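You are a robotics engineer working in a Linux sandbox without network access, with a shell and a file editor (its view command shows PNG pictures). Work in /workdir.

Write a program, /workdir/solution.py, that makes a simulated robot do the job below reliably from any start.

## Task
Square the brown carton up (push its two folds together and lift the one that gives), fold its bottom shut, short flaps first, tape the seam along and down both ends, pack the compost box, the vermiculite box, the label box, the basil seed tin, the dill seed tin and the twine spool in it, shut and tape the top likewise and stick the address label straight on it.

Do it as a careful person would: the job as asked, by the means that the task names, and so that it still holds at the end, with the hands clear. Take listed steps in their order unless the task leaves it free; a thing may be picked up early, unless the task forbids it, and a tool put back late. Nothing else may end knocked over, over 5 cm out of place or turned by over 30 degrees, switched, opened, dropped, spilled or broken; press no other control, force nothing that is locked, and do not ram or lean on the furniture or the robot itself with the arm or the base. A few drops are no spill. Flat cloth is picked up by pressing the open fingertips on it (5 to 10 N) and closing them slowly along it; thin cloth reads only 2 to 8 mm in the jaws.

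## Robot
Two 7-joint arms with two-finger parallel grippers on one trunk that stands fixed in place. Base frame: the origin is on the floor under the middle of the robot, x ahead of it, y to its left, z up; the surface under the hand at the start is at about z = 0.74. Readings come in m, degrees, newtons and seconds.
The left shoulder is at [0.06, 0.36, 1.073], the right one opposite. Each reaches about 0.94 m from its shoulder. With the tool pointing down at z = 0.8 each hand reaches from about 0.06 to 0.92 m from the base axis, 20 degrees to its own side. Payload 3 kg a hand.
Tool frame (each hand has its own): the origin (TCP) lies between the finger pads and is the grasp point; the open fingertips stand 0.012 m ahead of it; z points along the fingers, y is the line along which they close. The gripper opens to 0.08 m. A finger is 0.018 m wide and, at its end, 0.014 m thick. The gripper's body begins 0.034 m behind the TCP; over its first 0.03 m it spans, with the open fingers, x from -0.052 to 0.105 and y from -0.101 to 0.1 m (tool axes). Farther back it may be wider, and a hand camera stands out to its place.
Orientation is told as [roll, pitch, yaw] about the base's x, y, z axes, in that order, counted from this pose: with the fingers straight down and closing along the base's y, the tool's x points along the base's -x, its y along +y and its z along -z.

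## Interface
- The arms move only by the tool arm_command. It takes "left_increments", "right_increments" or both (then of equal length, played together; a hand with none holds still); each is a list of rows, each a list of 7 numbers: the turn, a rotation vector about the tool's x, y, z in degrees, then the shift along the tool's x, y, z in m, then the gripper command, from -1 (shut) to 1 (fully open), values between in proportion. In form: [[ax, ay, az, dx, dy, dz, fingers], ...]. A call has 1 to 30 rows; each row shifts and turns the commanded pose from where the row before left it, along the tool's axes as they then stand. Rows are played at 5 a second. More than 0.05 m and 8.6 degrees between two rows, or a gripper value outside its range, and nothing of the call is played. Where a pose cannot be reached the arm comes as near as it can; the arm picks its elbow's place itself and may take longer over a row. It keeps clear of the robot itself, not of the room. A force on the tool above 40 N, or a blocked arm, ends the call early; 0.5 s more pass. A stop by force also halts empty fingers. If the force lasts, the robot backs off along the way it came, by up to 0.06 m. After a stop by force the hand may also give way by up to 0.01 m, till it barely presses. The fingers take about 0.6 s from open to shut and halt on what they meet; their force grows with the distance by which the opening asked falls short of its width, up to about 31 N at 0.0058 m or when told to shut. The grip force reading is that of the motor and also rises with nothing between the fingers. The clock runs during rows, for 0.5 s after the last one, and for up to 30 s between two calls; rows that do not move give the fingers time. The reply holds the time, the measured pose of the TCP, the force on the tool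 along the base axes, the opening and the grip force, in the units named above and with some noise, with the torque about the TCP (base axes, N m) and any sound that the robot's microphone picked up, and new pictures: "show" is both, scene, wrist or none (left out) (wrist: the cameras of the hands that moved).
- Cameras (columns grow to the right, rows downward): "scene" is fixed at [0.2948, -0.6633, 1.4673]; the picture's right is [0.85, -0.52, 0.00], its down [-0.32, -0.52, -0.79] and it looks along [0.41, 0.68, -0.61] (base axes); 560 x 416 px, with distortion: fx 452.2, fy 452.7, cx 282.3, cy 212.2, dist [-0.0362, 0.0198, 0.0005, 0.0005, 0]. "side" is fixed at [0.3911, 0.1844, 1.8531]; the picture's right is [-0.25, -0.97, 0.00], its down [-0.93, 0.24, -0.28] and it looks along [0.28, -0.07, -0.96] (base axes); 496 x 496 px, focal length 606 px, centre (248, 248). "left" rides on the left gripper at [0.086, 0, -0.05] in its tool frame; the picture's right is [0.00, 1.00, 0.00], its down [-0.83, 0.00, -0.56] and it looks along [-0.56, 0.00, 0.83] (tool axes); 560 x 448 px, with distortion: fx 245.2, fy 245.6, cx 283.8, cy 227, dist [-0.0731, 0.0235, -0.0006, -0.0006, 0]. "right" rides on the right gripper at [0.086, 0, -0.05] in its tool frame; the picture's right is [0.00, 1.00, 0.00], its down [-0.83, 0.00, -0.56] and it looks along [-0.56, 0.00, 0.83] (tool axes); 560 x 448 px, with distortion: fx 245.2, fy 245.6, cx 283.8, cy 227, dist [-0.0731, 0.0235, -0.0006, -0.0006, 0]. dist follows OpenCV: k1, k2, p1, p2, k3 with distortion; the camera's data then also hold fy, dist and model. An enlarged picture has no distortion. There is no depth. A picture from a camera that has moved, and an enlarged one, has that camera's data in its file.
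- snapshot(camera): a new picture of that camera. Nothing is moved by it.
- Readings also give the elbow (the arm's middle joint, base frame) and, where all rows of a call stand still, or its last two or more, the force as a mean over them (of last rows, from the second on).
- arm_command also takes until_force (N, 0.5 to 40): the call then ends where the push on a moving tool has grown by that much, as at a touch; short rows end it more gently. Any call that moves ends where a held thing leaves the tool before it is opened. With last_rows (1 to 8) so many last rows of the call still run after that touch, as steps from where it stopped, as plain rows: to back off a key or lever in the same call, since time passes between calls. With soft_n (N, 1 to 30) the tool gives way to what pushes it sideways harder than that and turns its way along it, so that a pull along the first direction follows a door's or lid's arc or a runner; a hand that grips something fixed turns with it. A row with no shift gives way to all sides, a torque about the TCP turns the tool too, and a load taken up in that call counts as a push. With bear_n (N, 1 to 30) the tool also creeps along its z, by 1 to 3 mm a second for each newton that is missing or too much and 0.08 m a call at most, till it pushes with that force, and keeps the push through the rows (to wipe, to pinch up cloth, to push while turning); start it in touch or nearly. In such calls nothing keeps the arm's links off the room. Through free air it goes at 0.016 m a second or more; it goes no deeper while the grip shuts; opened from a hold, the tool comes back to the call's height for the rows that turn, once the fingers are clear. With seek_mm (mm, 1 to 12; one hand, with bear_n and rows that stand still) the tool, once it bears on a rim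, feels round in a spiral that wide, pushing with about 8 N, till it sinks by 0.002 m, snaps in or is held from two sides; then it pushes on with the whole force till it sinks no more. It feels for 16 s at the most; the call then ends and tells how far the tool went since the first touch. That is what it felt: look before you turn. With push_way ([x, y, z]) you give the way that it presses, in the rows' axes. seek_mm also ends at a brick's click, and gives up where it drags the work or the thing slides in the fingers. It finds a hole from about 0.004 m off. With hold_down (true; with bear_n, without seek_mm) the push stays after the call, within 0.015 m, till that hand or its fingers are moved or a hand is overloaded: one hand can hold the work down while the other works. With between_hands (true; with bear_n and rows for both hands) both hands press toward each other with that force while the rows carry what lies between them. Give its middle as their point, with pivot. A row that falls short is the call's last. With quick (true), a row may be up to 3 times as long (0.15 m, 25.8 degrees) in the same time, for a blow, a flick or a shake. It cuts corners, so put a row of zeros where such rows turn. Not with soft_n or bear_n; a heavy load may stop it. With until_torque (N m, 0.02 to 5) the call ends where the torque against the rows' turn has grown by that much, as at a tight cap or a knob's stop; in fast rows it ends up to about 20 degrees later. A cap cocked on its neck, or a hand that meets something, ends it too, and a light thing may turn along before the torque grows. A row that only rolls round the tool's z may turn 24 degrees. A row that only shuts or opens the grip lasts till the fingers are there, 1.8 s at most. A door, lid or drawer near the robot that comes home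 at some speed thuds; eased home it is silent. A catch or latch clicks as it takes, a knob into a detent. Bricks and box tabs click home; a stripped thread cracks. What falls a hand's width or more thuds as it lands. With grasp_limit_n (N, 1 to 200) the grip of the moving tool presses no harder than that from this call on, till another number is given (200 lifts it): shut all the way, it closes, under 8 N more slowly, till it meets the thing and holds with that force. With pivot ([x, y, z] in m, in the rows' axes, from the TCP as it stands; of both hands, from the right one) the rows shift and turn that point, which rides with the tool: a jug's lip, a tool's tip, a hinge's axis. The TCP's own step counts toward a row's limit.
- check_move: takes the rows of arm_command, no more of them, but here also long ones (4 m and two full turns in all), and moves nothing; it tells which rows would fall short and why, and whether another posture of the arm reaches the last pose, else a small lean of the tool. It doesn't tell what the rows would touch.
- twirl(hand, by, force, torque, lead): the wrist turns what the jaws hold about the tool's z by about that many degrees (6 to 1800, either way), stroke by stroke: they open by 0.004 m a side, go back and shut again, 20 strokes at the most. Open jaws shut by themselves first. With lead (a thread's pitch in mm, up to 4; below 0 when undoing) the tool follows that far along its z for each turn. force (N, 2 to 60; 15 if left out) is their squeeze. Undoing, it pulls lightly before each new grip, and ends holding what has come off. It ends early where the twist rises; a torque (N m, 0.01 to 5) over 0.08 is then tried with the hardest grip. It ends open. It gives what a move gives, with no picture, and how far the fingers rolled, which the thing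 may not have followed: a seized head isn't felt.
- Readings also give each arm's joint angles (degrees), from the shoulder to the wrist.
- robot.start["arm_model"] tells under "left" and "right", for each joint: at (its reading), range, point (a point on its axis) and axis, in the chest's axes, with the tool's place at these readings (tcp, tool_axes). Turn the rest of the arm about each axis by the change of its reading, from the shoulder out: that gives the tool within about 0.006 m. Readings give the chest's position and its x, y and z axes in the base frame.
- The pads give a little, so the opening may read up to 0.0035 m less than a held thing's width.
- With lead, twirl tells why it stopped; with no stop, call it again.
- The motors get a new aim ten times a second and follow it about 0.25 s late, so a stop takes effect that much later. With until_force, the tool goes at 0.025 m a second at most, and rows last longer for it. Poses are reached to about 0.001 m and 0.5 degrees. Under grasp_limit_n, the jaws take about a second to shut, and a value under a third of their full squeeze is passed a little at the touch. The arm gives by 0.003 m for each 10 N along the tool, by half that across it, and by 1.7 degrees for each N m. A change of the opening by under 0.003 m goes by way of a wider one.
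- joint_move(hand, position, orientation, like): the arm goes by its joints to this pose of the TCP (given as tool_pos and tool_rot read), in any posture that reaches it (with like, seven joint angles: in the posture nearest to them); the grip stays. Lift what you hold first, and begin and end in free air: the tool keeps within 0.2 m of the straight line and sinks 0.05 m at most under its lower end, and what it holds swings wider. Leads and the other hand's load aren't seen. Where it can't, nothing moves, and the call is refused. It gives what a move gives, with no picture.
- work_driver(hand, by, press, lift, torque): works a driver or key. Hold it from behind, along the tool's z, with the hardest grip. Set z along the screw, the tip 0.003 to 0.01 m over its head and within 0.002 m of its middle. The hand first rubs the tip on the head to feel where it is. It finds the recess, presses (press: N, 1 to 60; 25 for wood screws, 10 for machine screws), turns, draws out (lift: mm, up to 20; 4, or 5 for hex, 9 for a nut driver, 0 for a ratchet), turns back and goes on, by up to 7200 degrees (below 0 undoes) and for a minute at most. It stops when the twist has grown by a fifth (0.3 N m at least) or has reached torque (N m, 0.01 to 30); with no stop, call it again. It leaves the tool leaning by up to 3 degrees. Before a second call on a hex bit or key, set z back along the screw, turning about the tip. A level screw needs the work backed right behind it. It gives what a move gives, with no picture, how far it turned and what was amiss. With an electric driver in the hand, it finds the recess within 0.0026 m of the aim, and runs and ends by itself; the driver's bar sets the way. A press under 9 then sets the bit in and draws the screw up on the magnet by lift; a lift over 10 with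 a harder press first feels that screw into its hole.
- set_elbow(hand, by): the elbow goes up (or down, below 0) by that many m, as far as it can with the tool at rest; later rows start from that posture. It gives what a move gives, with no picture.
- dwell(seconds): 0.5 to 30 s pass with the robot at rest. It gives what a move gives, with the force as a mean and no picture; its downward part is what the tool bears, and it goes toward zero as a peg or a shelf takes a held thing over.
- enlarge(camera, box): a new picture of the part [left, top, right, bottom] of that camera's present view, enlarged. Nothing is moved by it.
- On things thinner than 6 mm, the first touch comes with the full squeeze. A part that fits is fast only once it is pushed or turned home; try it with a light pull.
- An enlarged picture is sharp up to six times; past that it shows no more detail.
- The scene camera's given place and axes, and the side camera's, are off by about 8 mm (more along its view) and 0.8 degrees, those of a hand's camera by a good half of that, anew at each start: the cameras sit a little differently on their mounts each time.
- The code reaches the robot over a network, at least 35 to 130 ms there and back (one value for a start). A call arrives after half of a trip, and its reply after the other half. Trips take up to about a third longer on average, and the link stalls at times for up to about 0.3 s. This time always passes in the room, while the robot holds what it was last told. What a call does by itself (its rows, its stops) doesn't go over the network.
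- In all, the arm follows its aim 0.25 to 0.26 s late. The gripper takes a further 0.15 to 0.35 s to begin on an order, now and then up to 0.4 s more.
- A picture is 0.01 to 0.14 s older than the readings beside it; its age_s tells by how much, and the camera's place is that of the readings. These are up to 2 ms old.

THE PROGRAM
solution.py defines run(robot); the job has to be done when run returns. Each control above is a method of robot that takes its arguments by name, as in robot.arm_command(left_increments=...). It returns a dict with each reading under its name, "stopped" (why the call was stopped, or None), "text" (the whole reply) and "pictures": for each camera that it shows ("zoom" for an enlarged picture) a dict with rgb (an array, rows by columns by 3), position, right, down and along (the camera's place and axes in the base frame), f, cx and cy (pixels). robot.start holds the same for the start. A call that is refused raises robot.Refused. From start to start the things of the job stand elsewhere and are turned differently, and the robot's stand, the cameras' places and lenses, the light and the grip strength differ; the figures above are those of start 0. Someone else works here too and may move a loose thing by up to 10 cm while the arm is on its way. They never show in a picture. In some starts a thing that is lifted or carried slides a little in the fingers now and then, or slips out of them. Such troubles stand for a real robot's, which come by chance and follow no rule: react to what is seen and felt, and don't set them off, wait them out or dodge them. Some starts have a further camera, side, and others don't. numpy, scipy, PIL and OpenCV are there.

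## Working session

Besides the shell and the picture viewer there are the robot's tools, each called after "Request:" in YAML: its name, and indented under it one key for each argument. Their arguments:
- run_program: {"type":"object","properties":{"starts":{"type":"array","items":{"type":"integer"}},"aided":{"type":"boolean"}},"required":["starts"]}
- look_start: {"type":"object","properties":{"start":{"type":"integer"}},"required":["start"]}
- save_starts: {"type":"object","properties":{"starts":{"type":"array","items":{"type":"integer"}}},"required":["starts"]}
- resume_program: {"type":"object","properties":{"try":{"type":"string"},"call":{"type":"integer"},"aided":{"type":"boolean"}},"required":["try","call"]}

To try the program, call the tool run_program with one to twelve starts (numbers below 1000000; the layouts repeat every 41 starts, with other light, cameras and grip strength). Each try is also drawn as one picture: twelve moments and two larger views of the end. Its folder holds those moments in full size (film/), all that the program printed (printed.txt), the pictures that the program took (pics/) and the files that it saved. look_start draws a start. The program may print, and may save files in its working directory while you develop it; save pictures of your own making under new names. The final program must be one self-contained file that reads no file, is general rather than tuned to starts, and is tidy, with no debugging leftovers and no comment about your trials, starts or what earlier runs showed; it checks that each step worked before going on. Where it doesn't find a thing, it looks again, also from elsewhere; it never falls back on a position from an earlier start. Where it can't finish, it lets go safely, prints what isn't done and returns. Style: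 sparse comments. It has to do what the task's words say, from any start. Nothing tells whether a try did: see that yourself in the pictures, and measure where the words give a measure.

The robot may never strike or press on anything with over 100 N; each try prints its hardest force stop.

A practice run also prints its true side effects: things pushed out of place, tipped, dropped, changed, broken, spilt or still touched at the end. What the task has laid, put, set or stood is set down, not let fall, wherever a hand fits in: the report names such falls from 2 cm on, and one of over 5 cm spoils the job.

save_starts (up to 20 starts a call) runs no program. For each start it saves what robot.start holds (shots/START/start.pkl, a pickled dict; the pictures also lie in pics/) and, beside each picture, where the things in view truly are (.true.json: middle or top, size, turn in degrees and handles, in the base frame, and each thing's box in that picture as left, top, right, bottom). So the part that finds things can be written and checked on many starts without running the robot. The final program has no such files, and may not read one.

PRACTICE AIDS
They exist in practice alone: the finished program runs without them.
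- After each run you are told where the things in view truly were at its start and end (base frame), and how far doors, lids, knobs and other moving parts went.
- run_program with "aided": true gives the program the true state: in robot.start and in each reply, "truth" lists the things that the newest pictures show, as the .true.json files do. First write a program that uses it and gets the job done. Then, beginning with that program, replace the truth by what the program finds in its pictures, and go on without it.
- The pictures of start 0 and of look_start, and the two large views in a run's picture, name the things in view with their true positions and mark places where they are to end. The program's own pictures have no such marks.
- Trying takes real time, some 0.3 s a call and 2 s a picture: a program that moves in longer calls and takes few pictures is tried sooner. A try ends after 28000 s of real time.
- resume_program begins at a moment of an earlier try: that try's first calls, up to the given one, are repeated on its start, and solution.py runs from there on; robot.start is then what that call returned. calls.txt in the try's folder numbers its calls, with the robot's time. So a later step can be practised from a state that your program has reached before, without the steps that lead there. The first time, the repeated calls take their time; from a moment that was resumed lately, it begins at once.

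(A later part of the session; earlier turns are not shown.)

```bash
cd /workdir && ls && ls src tools && wc -l src/*.py
```

```text
exp.py
lib0.py
log.txt
pics
runs
shots
solution.py
src
start0
tmp
tools
src:
a_geom.py
b_arm.py
c_see.py
d_things.py
e_plan.py
f_job.py
z_dev.py

tools:
aik.py
build.py
cam.py
ed.py
exp.py
kin.py
lg.sh
mklay.py
mock.py
mont.py
ov.py
plan.py
summ.py
sv.py
vt.py
   73 src/a_geom.py
  282 src/b_arm.py
  324 src/c_see.py
  117 src/d_things.py
  125 src/e_plan.py
  864 src/f_job.py
   89 src/z_dev.py
 1874 total
```

```bash
cd /workdir && cat src/a_geom.py src/b_arm.py
```

```text
"""Squares, folds, tapes, packs and labels the brown carton."""
import contextlib
import itertools
import math
from collections import namedtuple

import cv2
import numpy as np
from scipy.ndimage import map_coordinates
from scipy.optimize import least_squares
from scipy.spatial import ConvexHull
from scipy.spatial.transform import Rotation

X, Y, Z = np.eye(3)
HANDS = ('left', 'right')
SIDE = {'left': 1, 'right': -1}
OTHER = {'left': 'right', 'right': 'left'}
TABLE = 0.74


class Failed(Exception):
    pass


def vec(*a):
    return np.array(a, float)


def unit(v):
    v = np.asarray(v, float)
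    return v / (np.linalg.norm(v, axis=-1, keepdims=True) + 1e-12)


def dist(a, b=0):
    return float(np.linalg.norm(np.asarray(a) - b))


def cos(a):
    return math.cos(math.radians(a))


def sin(a):
    return math.sin(math.radians(a))


def heading(a):
    return vec(cos(a), sin(a), 0)


def bearing(v):
    return math.degrees(math.atan2(v[1], v[0]))


def wrap(a, period=360):
    return (a + period / 2) % period - period / 2


def level(p, z):
    return vec(p[0], p[1], z)


def turn(axis, a):
    return Rotation.from_rotvec(unit(axis) * math.radians(a)).as_matrix()


def angle_about(a, b, axis):
    return np.degrees(np.arctan2((np.cross(a, b) * axis).sum(-1), (a * b).sum(-1)))


def frame(z, x):
    z = unit(z)
    x = unit(x - z * (x @ z))
    return np.column_stack([x, np.cross(z, x), z])


# ---------------------------------------------------------------- the arms

DOWN = np.diag([-1.0, 1.0, -1.0])
SHOULDER = {h: vec(0.06, 0.36 * SIDE[h], 1.073) for h in HANDS}
JOINT_MIN = vec(-164, -99, -164, 6, -164, -33, -209)
JOINT_MAX = vec(164, 99, 164, 174, 164, 179, 119)
CAMERA = vec(0.086, 0, -0.05)
CAMERA_AXES = vec((0, -0.827, -0.5623), (1, 0, 0), (0, -0.5623, 0.827))
TIP = 0.012
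OPEN, SHUT = 0.08, 0.0


def leaning(out, angle):
    """Fingers down, the hand leaning toward out, its camera on that side."""
    return frame(-Z * cos(angle) - out * sin(angle), out)


def inner_tip_at(point, R, gap=None):
    return point - R @ vec(-0.009, 0, TIP), R, gap


def outer_tip_at(point, R, gap=None):
    return point - R @ vec(0.009, 0, TIP), R, gap


def shifted(pose, by):
    return (pose[0] + by, *pose[1:])


def looking(eye, target, right):
    along = unit(target - eye)
    right = unit(right - along * (right @ along))
    u, _, v = np.linalg.svd(np.column_stack([right, np.cross(along, right), along]) @ CAMERA_AXES.T)
    return eye - u @ v @ CAMERA, u @ v


def postures(hand, p, R):
    """Joint angles that reach a pose, one set for each step of the last joint, with their margins to the limits."""
    m = -SIDE[hand]
    q7 = np.arange(-205, 118, 3.0)
    c, s = np.cos(np.radians(m * q7))[:, None], np.sin(np.radians(m * q7))[:, None]
    x, y, z = R.T
    axis6, offset6 = s * x + c * y, s * y - c * x
    wrist = p - 0.207 * z - 0.088 * offset6 - SHOULDER[hand]
    d, e = np.linalg.norm(wrist, axis=-1), unit(wrist)
    upper, fore = math.hypot(0.316, 0.0825), math.hypot(0.384, 0.0825)
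    found = []
    with np.errstate(invalid='ignore'):
        at_wrist = np.arccos((fore ** 2 + d * d - upper ** 2) / (2 * fore * d)) + math.atan(0.0825 / 0.384)
        at_shoulder = np.arccos((upper ** 2 + d * d - fore ** 2) / (2 * upper * d)) + math.atan(0.0825 / 0.316)
        ez, ex = e @ z, (e * offset6).sum(-1)
        for branch in (1, -1):
            bend = (np.arctan2(ex, ez) + branch * np.arccos(np.cos(at_wrist) / np.hypot(ez, ex)))[:, None]
            axis5 = np.cos(bend) * z + np.sin(bend) * offset6
            up = -unit(axis5 - e * (axis5 * e).sum(-1, keepdims=True))
            axis3 = np.cos(at_shoulder)[:, None] * e + np.sin(at_shoulder)[:, None] * up
            axis4 = np.cross(up, e)
            q1, q2 = np.degrees(np.arctan2(axis3[:, 1], axis3[:, 0])), np.degrees(np.arccos(axis3[:, 2]))
            q3, q6 = angle_about(unit(np.cross(Z, axis3)), axis4, axis3), angle_about(axis5, z, axis6)
            rest = [angle_about(axis3, axis5, axis4), m * angle_about(axis4, axis6, axis5), (q6 + 90) % 360 - 90, q7]
            found += [np.stack([m * q1, q2, m * q3, *rest], -1),
                      np.stack([m * (q1 % 360 - 180), -q2, m * (q3 % 360 - 180), *rest], -1)]
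    q = np.vstack(found)
    q = q[~np.isnan(q).any(1)]
    margin = np.minimum(q - JOINT_MIN, JOINT_MAX - q)
    margin[:, 3] = np.minimum(margin[:, 3] * 1.5, q[:, 3] - 35)
    margin = margin.min(1)
    return q[margin > 0], margin[margin > 0]


def natural(hand, p, R):
    """The least twisted posture at a pose, and its margin."""
    q, margin = postures(hand, p, R)
    if not len(q):
        return None, -1
    i = np.argmin((20 / (margin + 2)) ** 2 + (q[:, 2] / 60) ** 2 + (q[:, 4] / 60) ** 2)
    return q[i], margin[i]


def between(poses, step=0.03, sweep=6):
    out = [poses[0][:2]]
    for (p, R, *_), (q, Q, *_) in zip(poses, poses[1:]):
        spin = Rotation.from_matrix(Q @ R.T).as_rotvec()
        n = max(1, math.ceil(max(dist(p, q) / step, math.degrees(dist(spin)) / sweep) - 1e-6))
        out += [(p + (q - p) * t, Rotation.from_rotvec(spin * t).as_matrix() @ R) for t in np.arange(1, n + 1) / n]
    return out


def route(hand, start, approach, work, wrist=None):
    """A smooth chain of postures through both lists of poses that keeps off the limits during the work."""
    before, cost, history = np.array([start], float), np.zeros(1), []
    for k, (p, R) in enumerate(approach + work):
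        q, margin = postures(hand, p, R)
        if not len(q):
            raise Failed(f'the {hand} arm cannot reach there')
        jump = np.abs(q[:, None] - before).max(-1)
        total = cost + (jump / 15) ** 2 + (jump / 25) ** 6
        cost = total.min(1) + (20 / (margin + 2)) ** 2 * (0.3 if k < len(approach) else 3)
        if wrist is not None and k >= len(approach):
            cost += ((q[:, 4] - wrist) / 25) ** 2 + (wrist == 0) * (q[:, 2] / 25) ** 2
        history.append((q, total.argmin(1)))
        before = q
    i, chain = cost.argmin(), []
    for q, back in history[::-1]:
        chain.insert(0, q[i])
        i = back[i]
    return chain


def swing(hand, start, roll, goal):
    """Poses on a straight way to the goal that wind the last joint the way it can go; also its end angle."""
    (p0, R0), (p, R) = start[:2], goal[:2]
    axis = np.cross(R0[:, 2], R[:, 2])
    tip = math.degrees(math.atan2(dist(axis), R0[:, 2] @ R[:, 2]))
    twist = angle_about(turn(axis, tip) @ R0[:, 0], R[:, 0], R[:, 2])
    posture = natural(hand, p, R)[0]
    if posture is not None:
        twist += 360 * round(((roll - posture[6]) * SIDE[hand] - twist) / 360)
    n = max(1, math.ceil(max(dist(p, p0) / 0.045, math.hypot(twist, tip) / 7.9)))
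    way = [(p0 + (p - p0) * t, turn(axis, tip * t) @ R0 @ turn(Z, twist * t)) for t in np.arange(1, n + 1) / n]
    way[0] += tuple(goal[2:])
    return way, roll - twist * SIDE[hand]


class Arms:
    """Moves the hands through poses (place, axes and, if it is to change, the opening) in the base frame."""

    def __init__(self, robot):
        self.robot, self.last = robot, robot.start
        self.mount = {h: np.zeros(9) for h in HANDS}
        self.opening = {h: OPEN for h in HANDS}
        self.aim = {}
        self.heard = ''
        for hand in HANDS:
            self.resync(hand)

    def place(self, hand):
        return vec(*self.last[hand + '_tool_pos']) - self.mount[hand][6:]

    def axes(self, hand):
        return Rotation.from_euler('xyz', self.last[hand + '_tool_rot'], degrees=True).as_matrix() @ DOWN

    def force(self, hand):
        return vec(*self.last[hand + '_contact_force'])

    def gap(self, hand):
        return self.last[hand + '_finger_gap']

    def joints(self, hand):
        return vec(*self.last[hand + '_joint angles'])

    def resync(self, hand):
        R = self.axes(hand)
        push = R.T @ self.force(hand)
        give = R @ (push * (0.00015, 0.00015, 0.0003)) if dist(push) > 2.5 else 0
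        self.aim[hand] = (self.place(hand) - give, R)

    def by(self, hand, *shifts):
        return [shifted(self.aim[hand], s) for s in shifts]

    def rows(self, hand, goal, n):
        p, R = self.aim[hand]
        if len(goal) > 2 and goal[2] is not None:
            self.opening[hand] = goal[2]
        spin = Rotation.from_matrix(R.T @ goal[1]).as_rotvec() / n
        out = []
        for _ in range(n):
            out.append([*np.degrees(spin), *(R.T @ (goal[0] - p) / n), min(1, self.opening[hand] / 0.04 - 1)])
            R = R @ Rotation.from_rotvec(spin).as_matrix()
        self.aim[hand] = goal[:2]
        return [[float(x) for x in row] for row in out]

    def go(self, ways, step=0.046, sweep=8.1, hold=0, **options):
        """Plays the hands' lists of poses side by side; tells whether an asked-for touch ended it."""
        rows = {h: [] for h in ways}
        for i in range(max(map(len, ways.values()))):
            goals = {h: way[min(i, len(way) - 1)] for h, way in ways.items()}
            n = max(len(between([self.aim[h], goal], step, sweep)) - 1 for h, goal in goals.items())
            for h, goal in goals.items():
                rows[h] += self.rows(h, goal, n)
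        for h in ways:
            rows[h] += [[0.0] * 6 + rows[h][-1][6:]] * hold
        self.heard, stopped = '', None
        for i in range(0, max(map(len, rows.values())), 30):
            self.last = self.robot.arm_command(**{h + '_increments': r[i:i + 30] for h, r in rows.items()}, **options)
            self.heard += self.last['text']
            stopped = self.last['stopped']
            if stopped:
                break
        for h in ways:
            if stopped or 'bear_n' in options or dist(self.place(h), self.aim[h][0]) > 0.004 + 0.0004 * dist(self.force(h)):
                self.resync(h)
        if stopped and 'as was asked' not in stopped:
            raise Failed(stopped.split(';')[0])
        return bool(stopped)

    def move(self, hand, *poses, **options):
        return self.go({hand: list(poses)}, **options)

    def shift(self, hand, *shifts, **options):
        return self.go({hand: self.by(hand, *shifts)}, **options)

    def grip(self, hand, opening, hold=4):
        self.move(hand, (*self.aim[hand], opening), hold=hold)

    def press(self, hand, pose, force, hold, **options):
        """Goes to the pose while bearing straight down with the force."""
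        self.move(hand, pose, hold=hold, bear_n=force, push_way=(self.aim[hand][1].T @ -Z).tolist(), **options)

    def touch(self, hand, pose, way, force, step=0.004):
        """Feels along the way for what is expected at the pose; tells how far beyond it that lay (inf: nowhere)."""
        beyond = -np.inf
        for _ in range(4):
            if not self.move(hand, shifted(pose, way), step=step, until_force=force):
                return np.inf
            before, beyond = beyond, (self.place(hand) - pose[0]) @ unit(way)
            if beyond > -0.004 or beyond - before < 0.0015:
                break
        return beyond

    def wait(self, seconds):
        self.last = self.robot.dwell(seconds=seconds)

    def arrived(self, hand, pose, slack=0.008):
        return (dist(self.place(hand), pose[0]) < slack
                and Rotation.from_matrix(self.axes(hand).T @ pose[1]).magnitude() < 7.5 * slack)

    def steer(self, hand, way, work=(), wrist=None):
        """Follows the way by short joint moves, ending in a posture that suits the work."""
        approach = [self.aim[hand]] * 5 + between([self.aim[hand]] + way)
        chain = route(hand, self.joints(hand), approach, between(way[-1:] + list(work)), wrist)
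        reached = 0
        for k, (p, R) in enumerate(approach):
            if k == len(approach) - 1 or np.abs(chain[k + 1] - self.joints(hand)).max() > 40:
                angles = Rotation.from_matrix(R @ DOWN.T).as_euler('xyz', degrees=True)
                try:
                    self.last = self.robot.joint_move(hand=hand, position=(p + self.mount[hand][6:]).tolist(),
                                                      orientation=angles.tolist(), like=chain[k].tolist())
                except self.robot.Refused:
                    continue
                if self.last['stopped']:
                    break
                reached = k
        self.resync(hand)
        if not self.last['stopped'] and not self.arrived(hand, way[-1]):
            self.move(hand, *approach[reached + 1:], way[-1], hold=1)
        if not self.arrived(hand, way[-1]):
            raise Failed(f'the {hand} arm did not get into its posture')
        self.aim[hand] = way[-1][:2]

    def fly(self, ways, hold=0):
        """Moves through free air, by the joints where the arm does not get there by itself."""
        rows = {}
        for h, way in ways.items():
            rows[h], roll = [self.aim[h]], self.joints(h)[6]
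            for goal in way:
                leg, roll = swing(h, rows[h][-1], roll, goal)
                rows[h] += leg
        self.go({h: r[1:] for h, r in rows.items()}, hold=hold)
        for h, way in ways.items():
            if not self.arrived(h, way[-1]):
                self.steer(h, way[-1:], wrist=0)

    def travel(self, goals, height, hold=0):
        """Flies to the goals, crossing the table at the given height."""
        def aloft(hand, p):
            out = level(p - SHOULDER[hand], 0)
            return p if p[2] >= height else level(SHOULDER[hand] + unit(out) * np.clip(dist(out), 0.36, 0.64), height)

        ways = {}
        for h, goal in goals.items():
            p, R = self.aim[h]
            ways[h] = [(p + min(0.06, max(0, height - p[2])) * Z, R), (aloft(h, p), R)] if p[2] < height - 0.01 else []
            ways[h] += [(aloft(h, goal[0]), *goal[1:]), goal] if goal[0][2] < height else [goal]
        self.fly(ways, hold)

    def untwist(self, hand):
        if abs(self.joints(hand)[2]) > 45:
            self.last = self.robot.set_elbow(hand=hand, by=0.4)
            self.resync(hand)
```

```bash
cd /workdir && cat src/c_see.py src/d_things.py
```

```text
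# ---------------------------------------------------------------- seeing

CELL = 0.004
BARE = 0.075


def block(x0, x1, y0, y1, z0, z1):
    return np.array([(x, y, z) for x in (x0, x1) for y in (y0, y1) for z in (z0, z1)])


def slab(length, width, height):
    return block(-length / 2, length / 2, -width / 2, width / 2, 0, height)


def drum(x, y, r, z0, z1):
    return np.array([(x + r * cos(a), y + r * sin(a), z) for a in range(0, 360, 15) for z in (z0, z1)])


def hull(points):
    return cv2.convexHull(np.ascontiguousarray(points[:, :2], np.float32), returnPoints=False)[:, 0]


def depths(polygon, points):
    inward = unit(np.roll(polygon, -1, 0) - polygon)[:, ::-1] * (-1, 1)
    return points[:, :2] @ inward.T - (polygon * inward).sum(1)


def depth_in(polygon, points):
    """How far the points lie inside a convex counter-clockwise polygon (below zero: outside)."""
    return depths(polygon, points).min(1)


def placed(points, pose):
    c, s = cos(pose[2]), sin(pose[2])
    return points @ vec((c, s, 0), (-s, c, 0), (0, 0, 1)) + (pose[0], pose[1], TABLE)


def ground(points, pose):
    points = placed(points, pose)[:, :2]
    return points[hull(points)]


class Thing:
    """Convex parts on the table; the pose is x, y, yaw and any shape values."""

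    def __init__(self, name, colour, parts, period, face=None, veils=(), sided=False):
        self.name, self.colour, self.parts, self.period, self.sided = name, colour, parts, period, sided
        self.face = face or parts[:1]
        self.veils = list(veils)
        self.pose = None

    def shape(self, pose):
        return self.parts

    def contrast(self, view):
        return view.busy

    def telling(self, views):
        """How well the pictures bear out which end is which."""
        return agreement(self, views)[1]

    def centre(self, height=0.0):
        return vec(self.pose[0], self.pose[1], TABLE + height)

    def axis(self):
        return heading(self.pose[2])

    def bodies(self):
        return self.shape(self.pose) + self.veils

    def footprint(self, pose=None):
        return ground(np.vstack(self.bodies()), self.pose if pose is None else pose)


class View:
    """A hand camera's picture, with colours measured against the bare table.

    The mount holds the camera's own turn and shift errors and the shift of its arm's readings.
    """

    def __init__(self, picture, mount, gap, bare):
        self.eye = vec(*picture['position'])
        self.axes = np.array([picture[k] for k in ('right', 'down', 'along')], float)
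        self.focal = vec(picture['f'], picture.get('fy', picture['f']))
        self.middle = vec(picture['cx'], picture['cy'])
        self.lens = picture.get('dist', [0] * 5)
        self.mount = mount
        log = np.log(cv2.GaussianBlur(picture['rgb'].astype(np.float32), (0, 0), 0.7) + 6)
        tone = np.dstack([log[..., 0] - log[..., 1], log[..., 2] - log[..., 1], log[..., 1]])
        self.clear = np.zeros(tone.shape[:2], np.uint8)
        self.clear[3:-3, 3:-3] = 1
        for side in (1, -1):
            finger = np.vstack([block(-0.013, 0.013, gap / 2 - 0.003, gap / 2 + 0.02, -0.005, 0.015),
                                block(-0.02, 0.02, gap / 2 - 0.003, gap / 2 + 0.045, -0.04, -0.02)])
            outline = self.distort((finger * (1, side, 1) - CAMERA) @ CAMERA_AXES)
            cv2.fillConvexPoly(self.clear, outline[hull(outline)].astype(np.int32), 0)
        values, seen = self.sample(tone, grid(0.22, 0.95, -0.55, 0.55, TABLE, 0.008).reshape(-1, 3))
        values = values[seen]
        if len(values) > 50:
            greenest = np.median(values[values[:, 0] <= np.percentile(values[:, 0], 20)], 0)
            if bare is None or dist(greenest[:2], bare[:2]) < 0.16:
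                bare = greenest
                for _ in range(4):
                    alike = np.hypot(*(values - bare)[:, :2].T) < 0.06
                    bare = np.median(values[alike], 0) if alike.any() else bare
        self.bare = bare
        self.tone = (tone - bare).astype(np.float32)
        self.busy = cv2.morphologyEx(np.hypot(self.tone[..., 0], self.tone[..., 1]), cv2.MORPH_CLOSE, np.ones((3, 3)))
        self.empty = (self.busy < 0.06) & (np.abs(self.tone[..., 2] + 0.2) < 0.5)

    def local(self, points, mount=None):
        m = self.mount if mount is None else mount
        p = (points + m[6:] - self.eye) @ self.axes.T
        return p @ vec((1, m[2], -m[1]), (-m[2], 1, m[0]), (m[1], -m[0], 1)) + m[3:6]

    def distort(self, p):
        x, y = np.clip(p[..., :2] / np.maximum(p[..., 2:], 0.01), -2.5, 2.5).T
        k1, k2, p1, p2, k3 = self.lens
        r2 = x * x + y * y
        gain = 1 + r2 * (k1 + r2 * (k2 + r2 * k3))
        bent = [x * gain + 2 * p1 * x * y + p2 * (r2 + 2 * x * x), y * gain + p1 * (r2 + 2 * y * y) + 2 * p2 * x * y]
        return np.array(bent).T * self.focal + self.middle

    def pixels(self, points, mount=None):
        return self.distort(self.local(points, mount))

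    def sample(self, image, points):
        """The image's values where the points show, and which of them are in view."""
        h, w = self.clear.shape
        at = np.clip(self.pixels(points).round(), 0, (w - 1, h - 1)).astype(int)
        return image[at[..., 1], at[..., 0]], self.clear[at[..., 1], at[..., 0]] > 0

    def likeness(self, colour):
        low, high = vec(*colour).T
        return ((self.tone > low) & (self.tone < high)).all(-1)

    def outline(self, thing, pose):
        """Points on the thing's silhouette, as weights on its corners, with outward pixel normals."""
        parts = thing.shape(pose)
        solids = [placed(p, pose) for p in parts + thing.veils]
        local = [self.local(s) for s in solids]
        flat = [p[:, :2] / np.maximum(p[:, 2:], 0.01) for p in local]
        rings = [hull(f) for f in flat]
        corners = np.vstack(solids[:len(parts)])
        weights, tangents, first = [], [], 0
        for k, part in enumerate(parts):
            for i, j in zip(rings[k], np.roll(rings[k], -1)):
                if min(local[k][i, 2], local[k][j, 2]) < 0.03:
                    continue
                n = int(min(30, 1 + dist(flat[k][i], flat[k][j]) * self.focal[0] / 6))
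                share = (np.arange(n) + 0.5) / n
                w = np.zeros((n, len(corners)))
                w[:, first + i], w[:, first + j] = 1 - share, share
                p = self.local(w @ corners)
                free = np.ones(n, bool)
                for other, ring in enumerate(rings):
                    if other != k:
                        free &= depth_in(flat[other][ring], p[:, :2] / p[:, 2:]) < 0.001
                weights.append(w[free])
                tangents += [unit(solids[k][j] - solids[k][i])] * int(free.sum())
            first += len(part)
        if not tangents:
            return np.zeros((0, len(corners))), np.zeros((0, 2)), np.zeros((0, 2))
        weights = np.vstack(weights)
        at = self.pixels(weights @ corners)
        along = unit(self.pixels(weights @ corners + 0.001 * np.array(tangents)) - at)
        seen = self.sample(self.clear, weights @ corners)[1]
        return weights[seen], at[seen], (along[:, ::-1] * (1, -1))[seen]

    def edges(self, image, at, normal, reach):
        """Offset along each normal to the nearest drop of the image; nan if none, inf if all is bare."""
        t = np.arange(-reach - 4, reach + 3.1, 0.5)
        where = (at[:, None] + normal[:, None] * t[:, None]).T[::-1]
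        value = map_coordinates(image, where, order=1, mode='nearest').T
        clear = map_coordinates(self.clear, where, order=0).T > 0
        window = np.lib.stride_tricks.sliding_window_view(value, 15, axis=1)
        drop = (window[..., 7:9] > BARE).all(-1) & (window[..., 9:] <= BARE).all(-1)
        drop &= np.lib.stride_tricks.sliding_window_view(clear, 15, axis=1).all(-1)
        best = np.where(drop, np.abs(t[8:-6] - 1), 1e3).argmin(1)
        rows = np.arange(len(at))
        w = window[rows, best]
        half = (w[:, 1:9].max(1) + w[:, 11:].mean(1)) / 2
        last = 13 - (w[:, 13::-1] >= half[:, None]).argmax(1)
        part = (w[rows, last] - half) / (w[rows, last] - w[rows, last + 1] + 1e-9)
        offset = t[best + last] + 0.5 * np.clip(part, 0, 1)
        empty = value[:, np.abs(t + 2).argmin()] <= BARE
        return np.where(drop.any(1), offset, np.where(empty, np.inf, np.nan))


def grid(x0, x1, y0, y1, z, step=CELL):
    x, y = np.meshgrid(np.arange(x0, x1, step), np.arange(y0, y1, step))
    return np.dstack([x, y, np.full(x.shape, z)])


def fit(things, views, reaches, mounts=()):
    """Fits the things' poses, and the given camera mounts, to their silhouettes."""
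    cuts = np.cumsum([len(t.pose) for t in things] + [9] * len(mounts))[:-1]
    spread = np.concatenate([vec(0.03, 0.03, *[20] * (len(t.pose) - 2)) for t in things]
                            + [np.repeat((0.006, 0.004, 0.001), 3)] * len(mounts))
    prior = np.concatenate([t.pose for t in things] + [np.zeros(9)] * len(mounts))
    x = np.concatenate([t.pose for t in things] + list(mounts))
    index = np.split(np.arange(len(x)), cuts)
    for reach in reaches:
        rows, misses = [np.zeros((0, len(x)))], [[]]
        for view in views:
            own = [index[len(things) + i] for i, m in enumerate(mounts) if m is view.mount]
            for k, thing in enumerate(things):
                weights, at, normal = view.outline(thing, thing.pose)
                offset = view.edges(thing.contrast(view), at, normal, reach) if len(at) else np.zeros(0)
                ok = np.isfinite(offset)
                slope = np.zeros((ok.sum(), len(x)))
                for i in np.concatenate([index[k]] + own) if ok.any() else ():
                    y = x.copy()
                    y[i] += spread[i] / 100
                    corners = placed(np.vstack(thing.shape(y[index[k]])), y[index[k]])
                    moved = view.pixels(weights[ok] @ corners, y[own[0]] if own else None)
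                    slope[:, i] = ((moved - at[ok]) * normal[ok]).sum(1) * 100
                rows.append(slope)
                misses.append(offset[ok])
        slope, miss = np.vstack(rows), np.concatenate(misses)
        step = np.zeros(len(x))
        for width in (reach, reach / 2, reach / 4, reach / 5):
            weighted = slope.T / (1 + ((miss - slope @ step) / width) ** 2)
            step = np.linalg.solve(weighted @ slope + np.eye(len(x)), weighted @ miss + (prior - x) / spread)
        x = x + step * spread
        for thing, i in zip(things, index):
            thing.pose = x[i]
        for mount, i in zip(mounts, index[len(things):]):
            mount[:] = x[i]


def agreement(thing, views, tolerance=1.5):
    """Share of the telling silhouette points that lie on an edge, and the share of all points."""
    good = telling = total = 0
    for view in views:
        _, at, normal = view.outline(thing, thing.pose)
        if len(at):
            offset = view.edges(thing.contrast(view), at, normal, 8)
            slack = max(tolerance, 0.0025 * view.focal[0] / dist(view.eye, thing.centre()))
            good += (np.abs(offset) < slack).sum()
            telling += (~np.isnan(offset)).sum()
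            total += len(at)
    return good / max(telling, 8), good / max(total, 8)


def candidates(thing, views, table, near, taken):
    """Poses at which the thing's coloured face fits the pictures, best first."""
    x0, x1, y0, y1 = (0.1, 1.1, -0.8, 0.8) if near is None else np.repeat(near[:2], 2) + 0.36 * vec(-1, 1, -1, 1)
    cells = grid(x0, x1, y0, y1, TABLE + thing.face[0][:, 2].max())
    votes, count = np.zeros((2, *cells.shape[:2]), np.float32)
    for view in views:
        alike, seen = view.sample(view.likeness(thing.colour) - 0.3 * view.empty, cells)
        weight = seen / np.maximum(np.linalg.norm(cells - view.eye, axis=-1), 0.2) ** 2
        votes += alike * weight
        count += weight
    heat = votes / (count + 0.2)
    heat[depth_in(table, cells.reshape(-1, 3)).reshape(heat.shape) < -0.03] = -0.1
    pixel = lambda points, x, y: ((points[:, :2] - (x, y)) / CELL).round().astype(np.int32)
    for other in taken:
        cv2.fillConvexPoly(heat, pixel(other.footprint(), x0, y0), -0.1)
    size = int(np.abs(np.vstack(thing.face)[:, :2]).max() * 1.42 / CELL) + 5
    scores = []
    yaws = np.arange(0, max(thing.period, 1), 10)
    for yaw in yaws:
        inside = np.zeros((2 * size + 1,) * 2, np.uint8)
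        for face in thing.face:
            cv2.fillConvexPoly(inside, pixel(ground(face, (0, 0, yaw)), -size * CELL, -size * CELL), 1)
        rim = cv2.dilate(inside, np.ones((9, 9))) - cv2.dilate(inside, np.ones((3, 3)))
        kernel = inside / inside.sum() - 0.8 * rim / rim.sum()
        scores.append(cv2.filter2D(heat, -1, kernel, borderType=cv2.BORDER_CONSTANT))
    best, which = np.max(scores, 0), np.argmax(scores, 0)
    if near is not None:
        best[np.linalg.norm(cells[..., :2] - near[:2], axis=-1) > 0.2] = 0
    for _ in range(3):
        i, j = np.unravel_index(best.argmax(), best.shape)
        if best[i, j] < 0.12:
            return
        yield vec(*cells[i, j, :2], yaws[which[i, j]])
        cv2.circle(best, (int(j), int(i)), 8, 0, -1)


def follow(thing, views):
    """Refits a thing that is expected to be about where it was."""
    before = thing.pose
    fit([thing], views, (14, 10, 6, 4, 3))
    sure, share = agreement(thing, views)
    if sure > 0.7 and share > 0.25:
        return True
    thing.pose = before
    return False


def find(thing, views, table, near=None, taken=(), tolerance=1.5):
    before = thing.pose
    for pose in candidates(thing, views, table, near, taken):
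        tried = []
        for flip in (0, 180) if thing.sided else (0,):
            thing.pose = pose + (0, 0, flip)
            if before is not None and not thing.sided and thing.period:
                thing.pose = vec(*pose[:2], before[2] + wrap(pose[2] - before[2], thing.period), *before[3:])
            fit([thing], views, (14, 10, 6, 4))
            tried.append((thing.telling(views) if thing.sided else 0, thing.pose))
        thing.pose = max(tried, key=lambda t: t[0])[1]
        sure, share = agreement(thing, views, tolerance)
        if sure > 0.7 and share > 0.3:
            return True
    thing.pose = before
    return False


def bare_cells(views):
    """Points of the table that the pictures show bare."""
    cells = grid(0.1, 1.15, -0.85, 0.85, TABLE, 0.008)
    votes = 0
    for view in views:
        bare, seen = view.sample(view.empty, cells)
        votes = votes + (bare & seen)
    bare = cv2.morphologyEx((votes > 0).astype(np.uint8), cv2.MORPH_OPEN, np.ones((3, 3)))
    _, labels, stats, _ = cv2.connectedComponentsWithStats(bare)
    if len(stats) < 2:
        raise Failed('the table is not in sight')
    return cells[labels == 1 + stats[1:, cv2.CC_STAT_AREA].argmax()]


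# ---------------------------------------------------------------- the things of the job

# Colours: ranges of log(red/green), log(blue/green) and log(green) over the table's.
BROWN = ((0.17, 0.55), (-0.32, 0.03), (-1.2, 0.4))
YELLOW = ((0.1, 0.42), (-1.2, -0.28), (-0.6, 0.8))
WHITE = ((0.0, 0.24), (0.07, 0.33), (0.2, 1.2))
GREEN = ((-0.9, -0.1), (-0.5, 0.05), (-0.9, 0.5))
BLUE = ((-0.7, 0.03), (0.3, 1.3), (-0.9, 0.4))
RED = ((0.6, 1.8), (-0.08, 0.4), (-1.5, 0.2))
CREAM = ((0.06, 0.22), (-0.01, 0.14), (-0.3, 0.6))


class Good(Thing):
    """The slot is its place in the carton; the hold is how far off its middle, how slanted and how deep it is gripped."""

    def __init__(self, name, colour, size, slot, hold, round_=False):
        parts = [drum(0, 0, size[0] / 2, 0, size[2]) if round_ else slab(*size)]
        super().__init__(name, colour, parts, 0 if round_ else 180)
        self.size, self.slot, self.hold = size, slot, hold

    def contrast(self, view):
        return cv2.morphologyEx(view.busy, cv2.MORPH_CLOSE, np.ones((5, 5)))


class Flat(Thing):
    """The flat carton; its x runs from the fold that stays down to the fold that gives."""

    def __init__(self):
        profile = ((-1, 0), (-1, 0.007), (-0.17, 0.0128), (1, 0.0128), (1, 0.0053), (0.17, 0))
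        parts = [np.array([(x * length, k * width, z) for x, z in profile for k in (1, -1)])
                 for length, width in ((0.181, 0.0505), (0.1775, 0.1263))]
        super().__init__('flat carton', BROWN, parts, 180, face=[slab(0.356, 0.252, 0.012)], sided=True)

    def telling(self, views):
        """Darkness where the slits between the upper layer's flaps should be."""
        points = np.array([[(x, k * y, 0.011) for x in np.arange(-0.038, -0.022, 0.001)]
                           for y in np.arange(0.062, 0.12, 0.008) for k in (1, -1)])
        found = [view.sample(view.tone[..., 2], placed(points, self.pose)) for view in views]
        dark = np.concatenate([(np.median(light, 1) - light.min(1))[seen.all(1)] for light, seen in found])
        return dark.sum() / (len(dark) + 3)


class Label(Thing):
    """The label on its feeder; its x runs from the overhanging end to the far one."""

    def __init__(self):
        super().__init__('address label', WHITE, [block(-0.057, 0.057, -0.038, 0.038, 0.075, 0.075)], 180, sided=True)

    def bodies(self):
        return [block(-0.057, 0.088, -0.06, 0.06, 0, 0.076)]

    def telling(self, views):
        """The feeder goes on beyond the label's far end, so no table shows there."""
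        points = placed(grid(0.064, 0.08, -0.045, 0.045, 0.07), self.pose)
        found = [view.sample(view.empty, points) for view in views]
        empty = np.concatenate([bare[seen] for bare, seen in found])
        return -empty.sum() / (len(empty) + 3)

    def contrast(self, view):
        light = cv2.morphologyEx(view.tone[..., 2], cv2.MORPH_CLOSE, np.ones((5, 5)))
        return 0.4 * np.maximum(light, -0.3)


HALF_LENGTH, HALF_WIDTH, HALF_HEIGHT = 0.1085, 0.0785, 0.0545
CARD, FLAP = 0.0035, 0.075
LONG_HINGE, SHORT_HINGE = 0.051, 0.047
ON_FLAPS = LONG_HINGE + FLAP


class Carton(Thing):
    """The opened carton; after the yaw its pose holds its skew and the angles of the upper flaps (90: shut)."""

    def __init__(self):
        super().__init__('carton', BROWN, None, 180, face=[slab(0.217, 0.157, 0.005)])
        self.middle, self.bottom = HALF_WIDTH, ON_FLAPS

    def expect(self, place, yaw, middle, short=0, long=0):
        """The height of its middle tells how it stands: on its side, on its top flaps or on its bottom."""
        self.middle = middle
        self.pose = vec(place[0], place[1], yaw, 0, short, short, long, long)

    def shape(self, pose):
        skew = math.tan(math.radians(pose[3]))
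        if self.middle == HALF_WIDTH:
            parts = [block(-0.105, 0.105, -self.bottom, ON_FLAPS, 0, 0.157),
                     block(-0.1085, 0.1085, 0.004 - self.bottom, 0.122, CARD, 0.1535)]
            return [p @ vec((1, 0, 0), (0, 1, 0), (sin(pose[3]), 0, cos(pose[3]))) for p in parts]
        rim = self.middle + LONG_HINGE - 0.0015
        parts = [block(-0.105, 0.105, -0.0785, 0.0785, 0, rim), block(-0.1085, 0.1085, -0.075, 0.075, 0.004, rim - 0.003)]
        for out, angle, reach, span, z in zip((-X, X, -Y, Y), pose[4:], (0.1065, 0.1065, 0.0765, 0.0765),
                                              (0.072, 0.072, 0.1025, 0.1025), rim - vec(0.004, 0.004, 0, 0)):
            axes = vec(cos(angle) * Z - sin(angle) * out, np.cross(Z, out), sin(angle) * Z + cos(angle) * out)
            parts.append(reach * out + z * Z + block(0, FLAP + 0.001, -span, span, 0, CARD) @ axes)
        return [p @ vec((1, 0, 0), (skew, 1, 0), (0, 0, 1)) for p in parts]


GUN_MIDDLE = vec(0.139, -0.0515, 0)  # from the roller, whose x runs toward the handle's end


def make_things():
    handle, roll, roller, hub, plate, guide = (part - GUN_MIDDLE for part in (
        block(0.1615, 0.292, -0.0452, -0.0228, 0.0155, 0.0425), drum(0.1036, -0.06, 0.055, 0.005, 0.053),
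        drum(0, 0, 0.0117, 0.004, 0.054), drum(0.1036, -0.06, 0.036, 0.05, 0.053), block(0.012, 0.168, -0.06, 0, 0, 0.01),
        np.vstack([drum(0.012, -0.02, 0.01, 0.004, 0.054), drum(0.07, -0.08, 0.01, 0.004, 0.054)])))
    gun = Thing('tape gun', RED, [handle, roll, roller], 360, face=[handle, hub], veils=[plate, guide])
    easel = [np.array([(x, y, z) for x in (-0.211, 0.211) for y, z in profile]) for profile in
             (((-0.0965, 0), (0.052, 0.265), (0.054, 0.264)), ((-0.0965, 0), (0.098, 0), (0.01, 0.19)))]
    leaflet = Thing('leaflet', CREAM, easel, 180, face=[slab(0.42, 0.19, 0.005)], sided=True)
    goods = [Good('compost box', BROWN, (0.078, 0.052, 0.04), (-0.05, -0.018), (0.022, 25, 0.009)),
             Good('vermiculite box', YELLOW, (0.07, 0.045, 0.036), (0.05, -0.022), (0.02, 32, 0.009)),
             Good('label box', WHITE, (0.098, 0.028, 0.02), (-0.05, 0.031), (0.038, 31, 0.009)),
             Good('basil seed tin', GREEN, (0.045, 0.045, 0.025), (-0.04, -0.018), (0, 0, 0.013), True),
             Good('dill seed tin', BLUE, (0.045, 0.045, 0.025), (0.016, -0.022), (0, 0, 0.013), True),
             Good('twine spool', BROWN, (0.042, 0.042, 0.04), (0.05, 0.025), (0, 0, 0.007), True)]
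    return Flat(), gun, Label(), leaflet, goods
```

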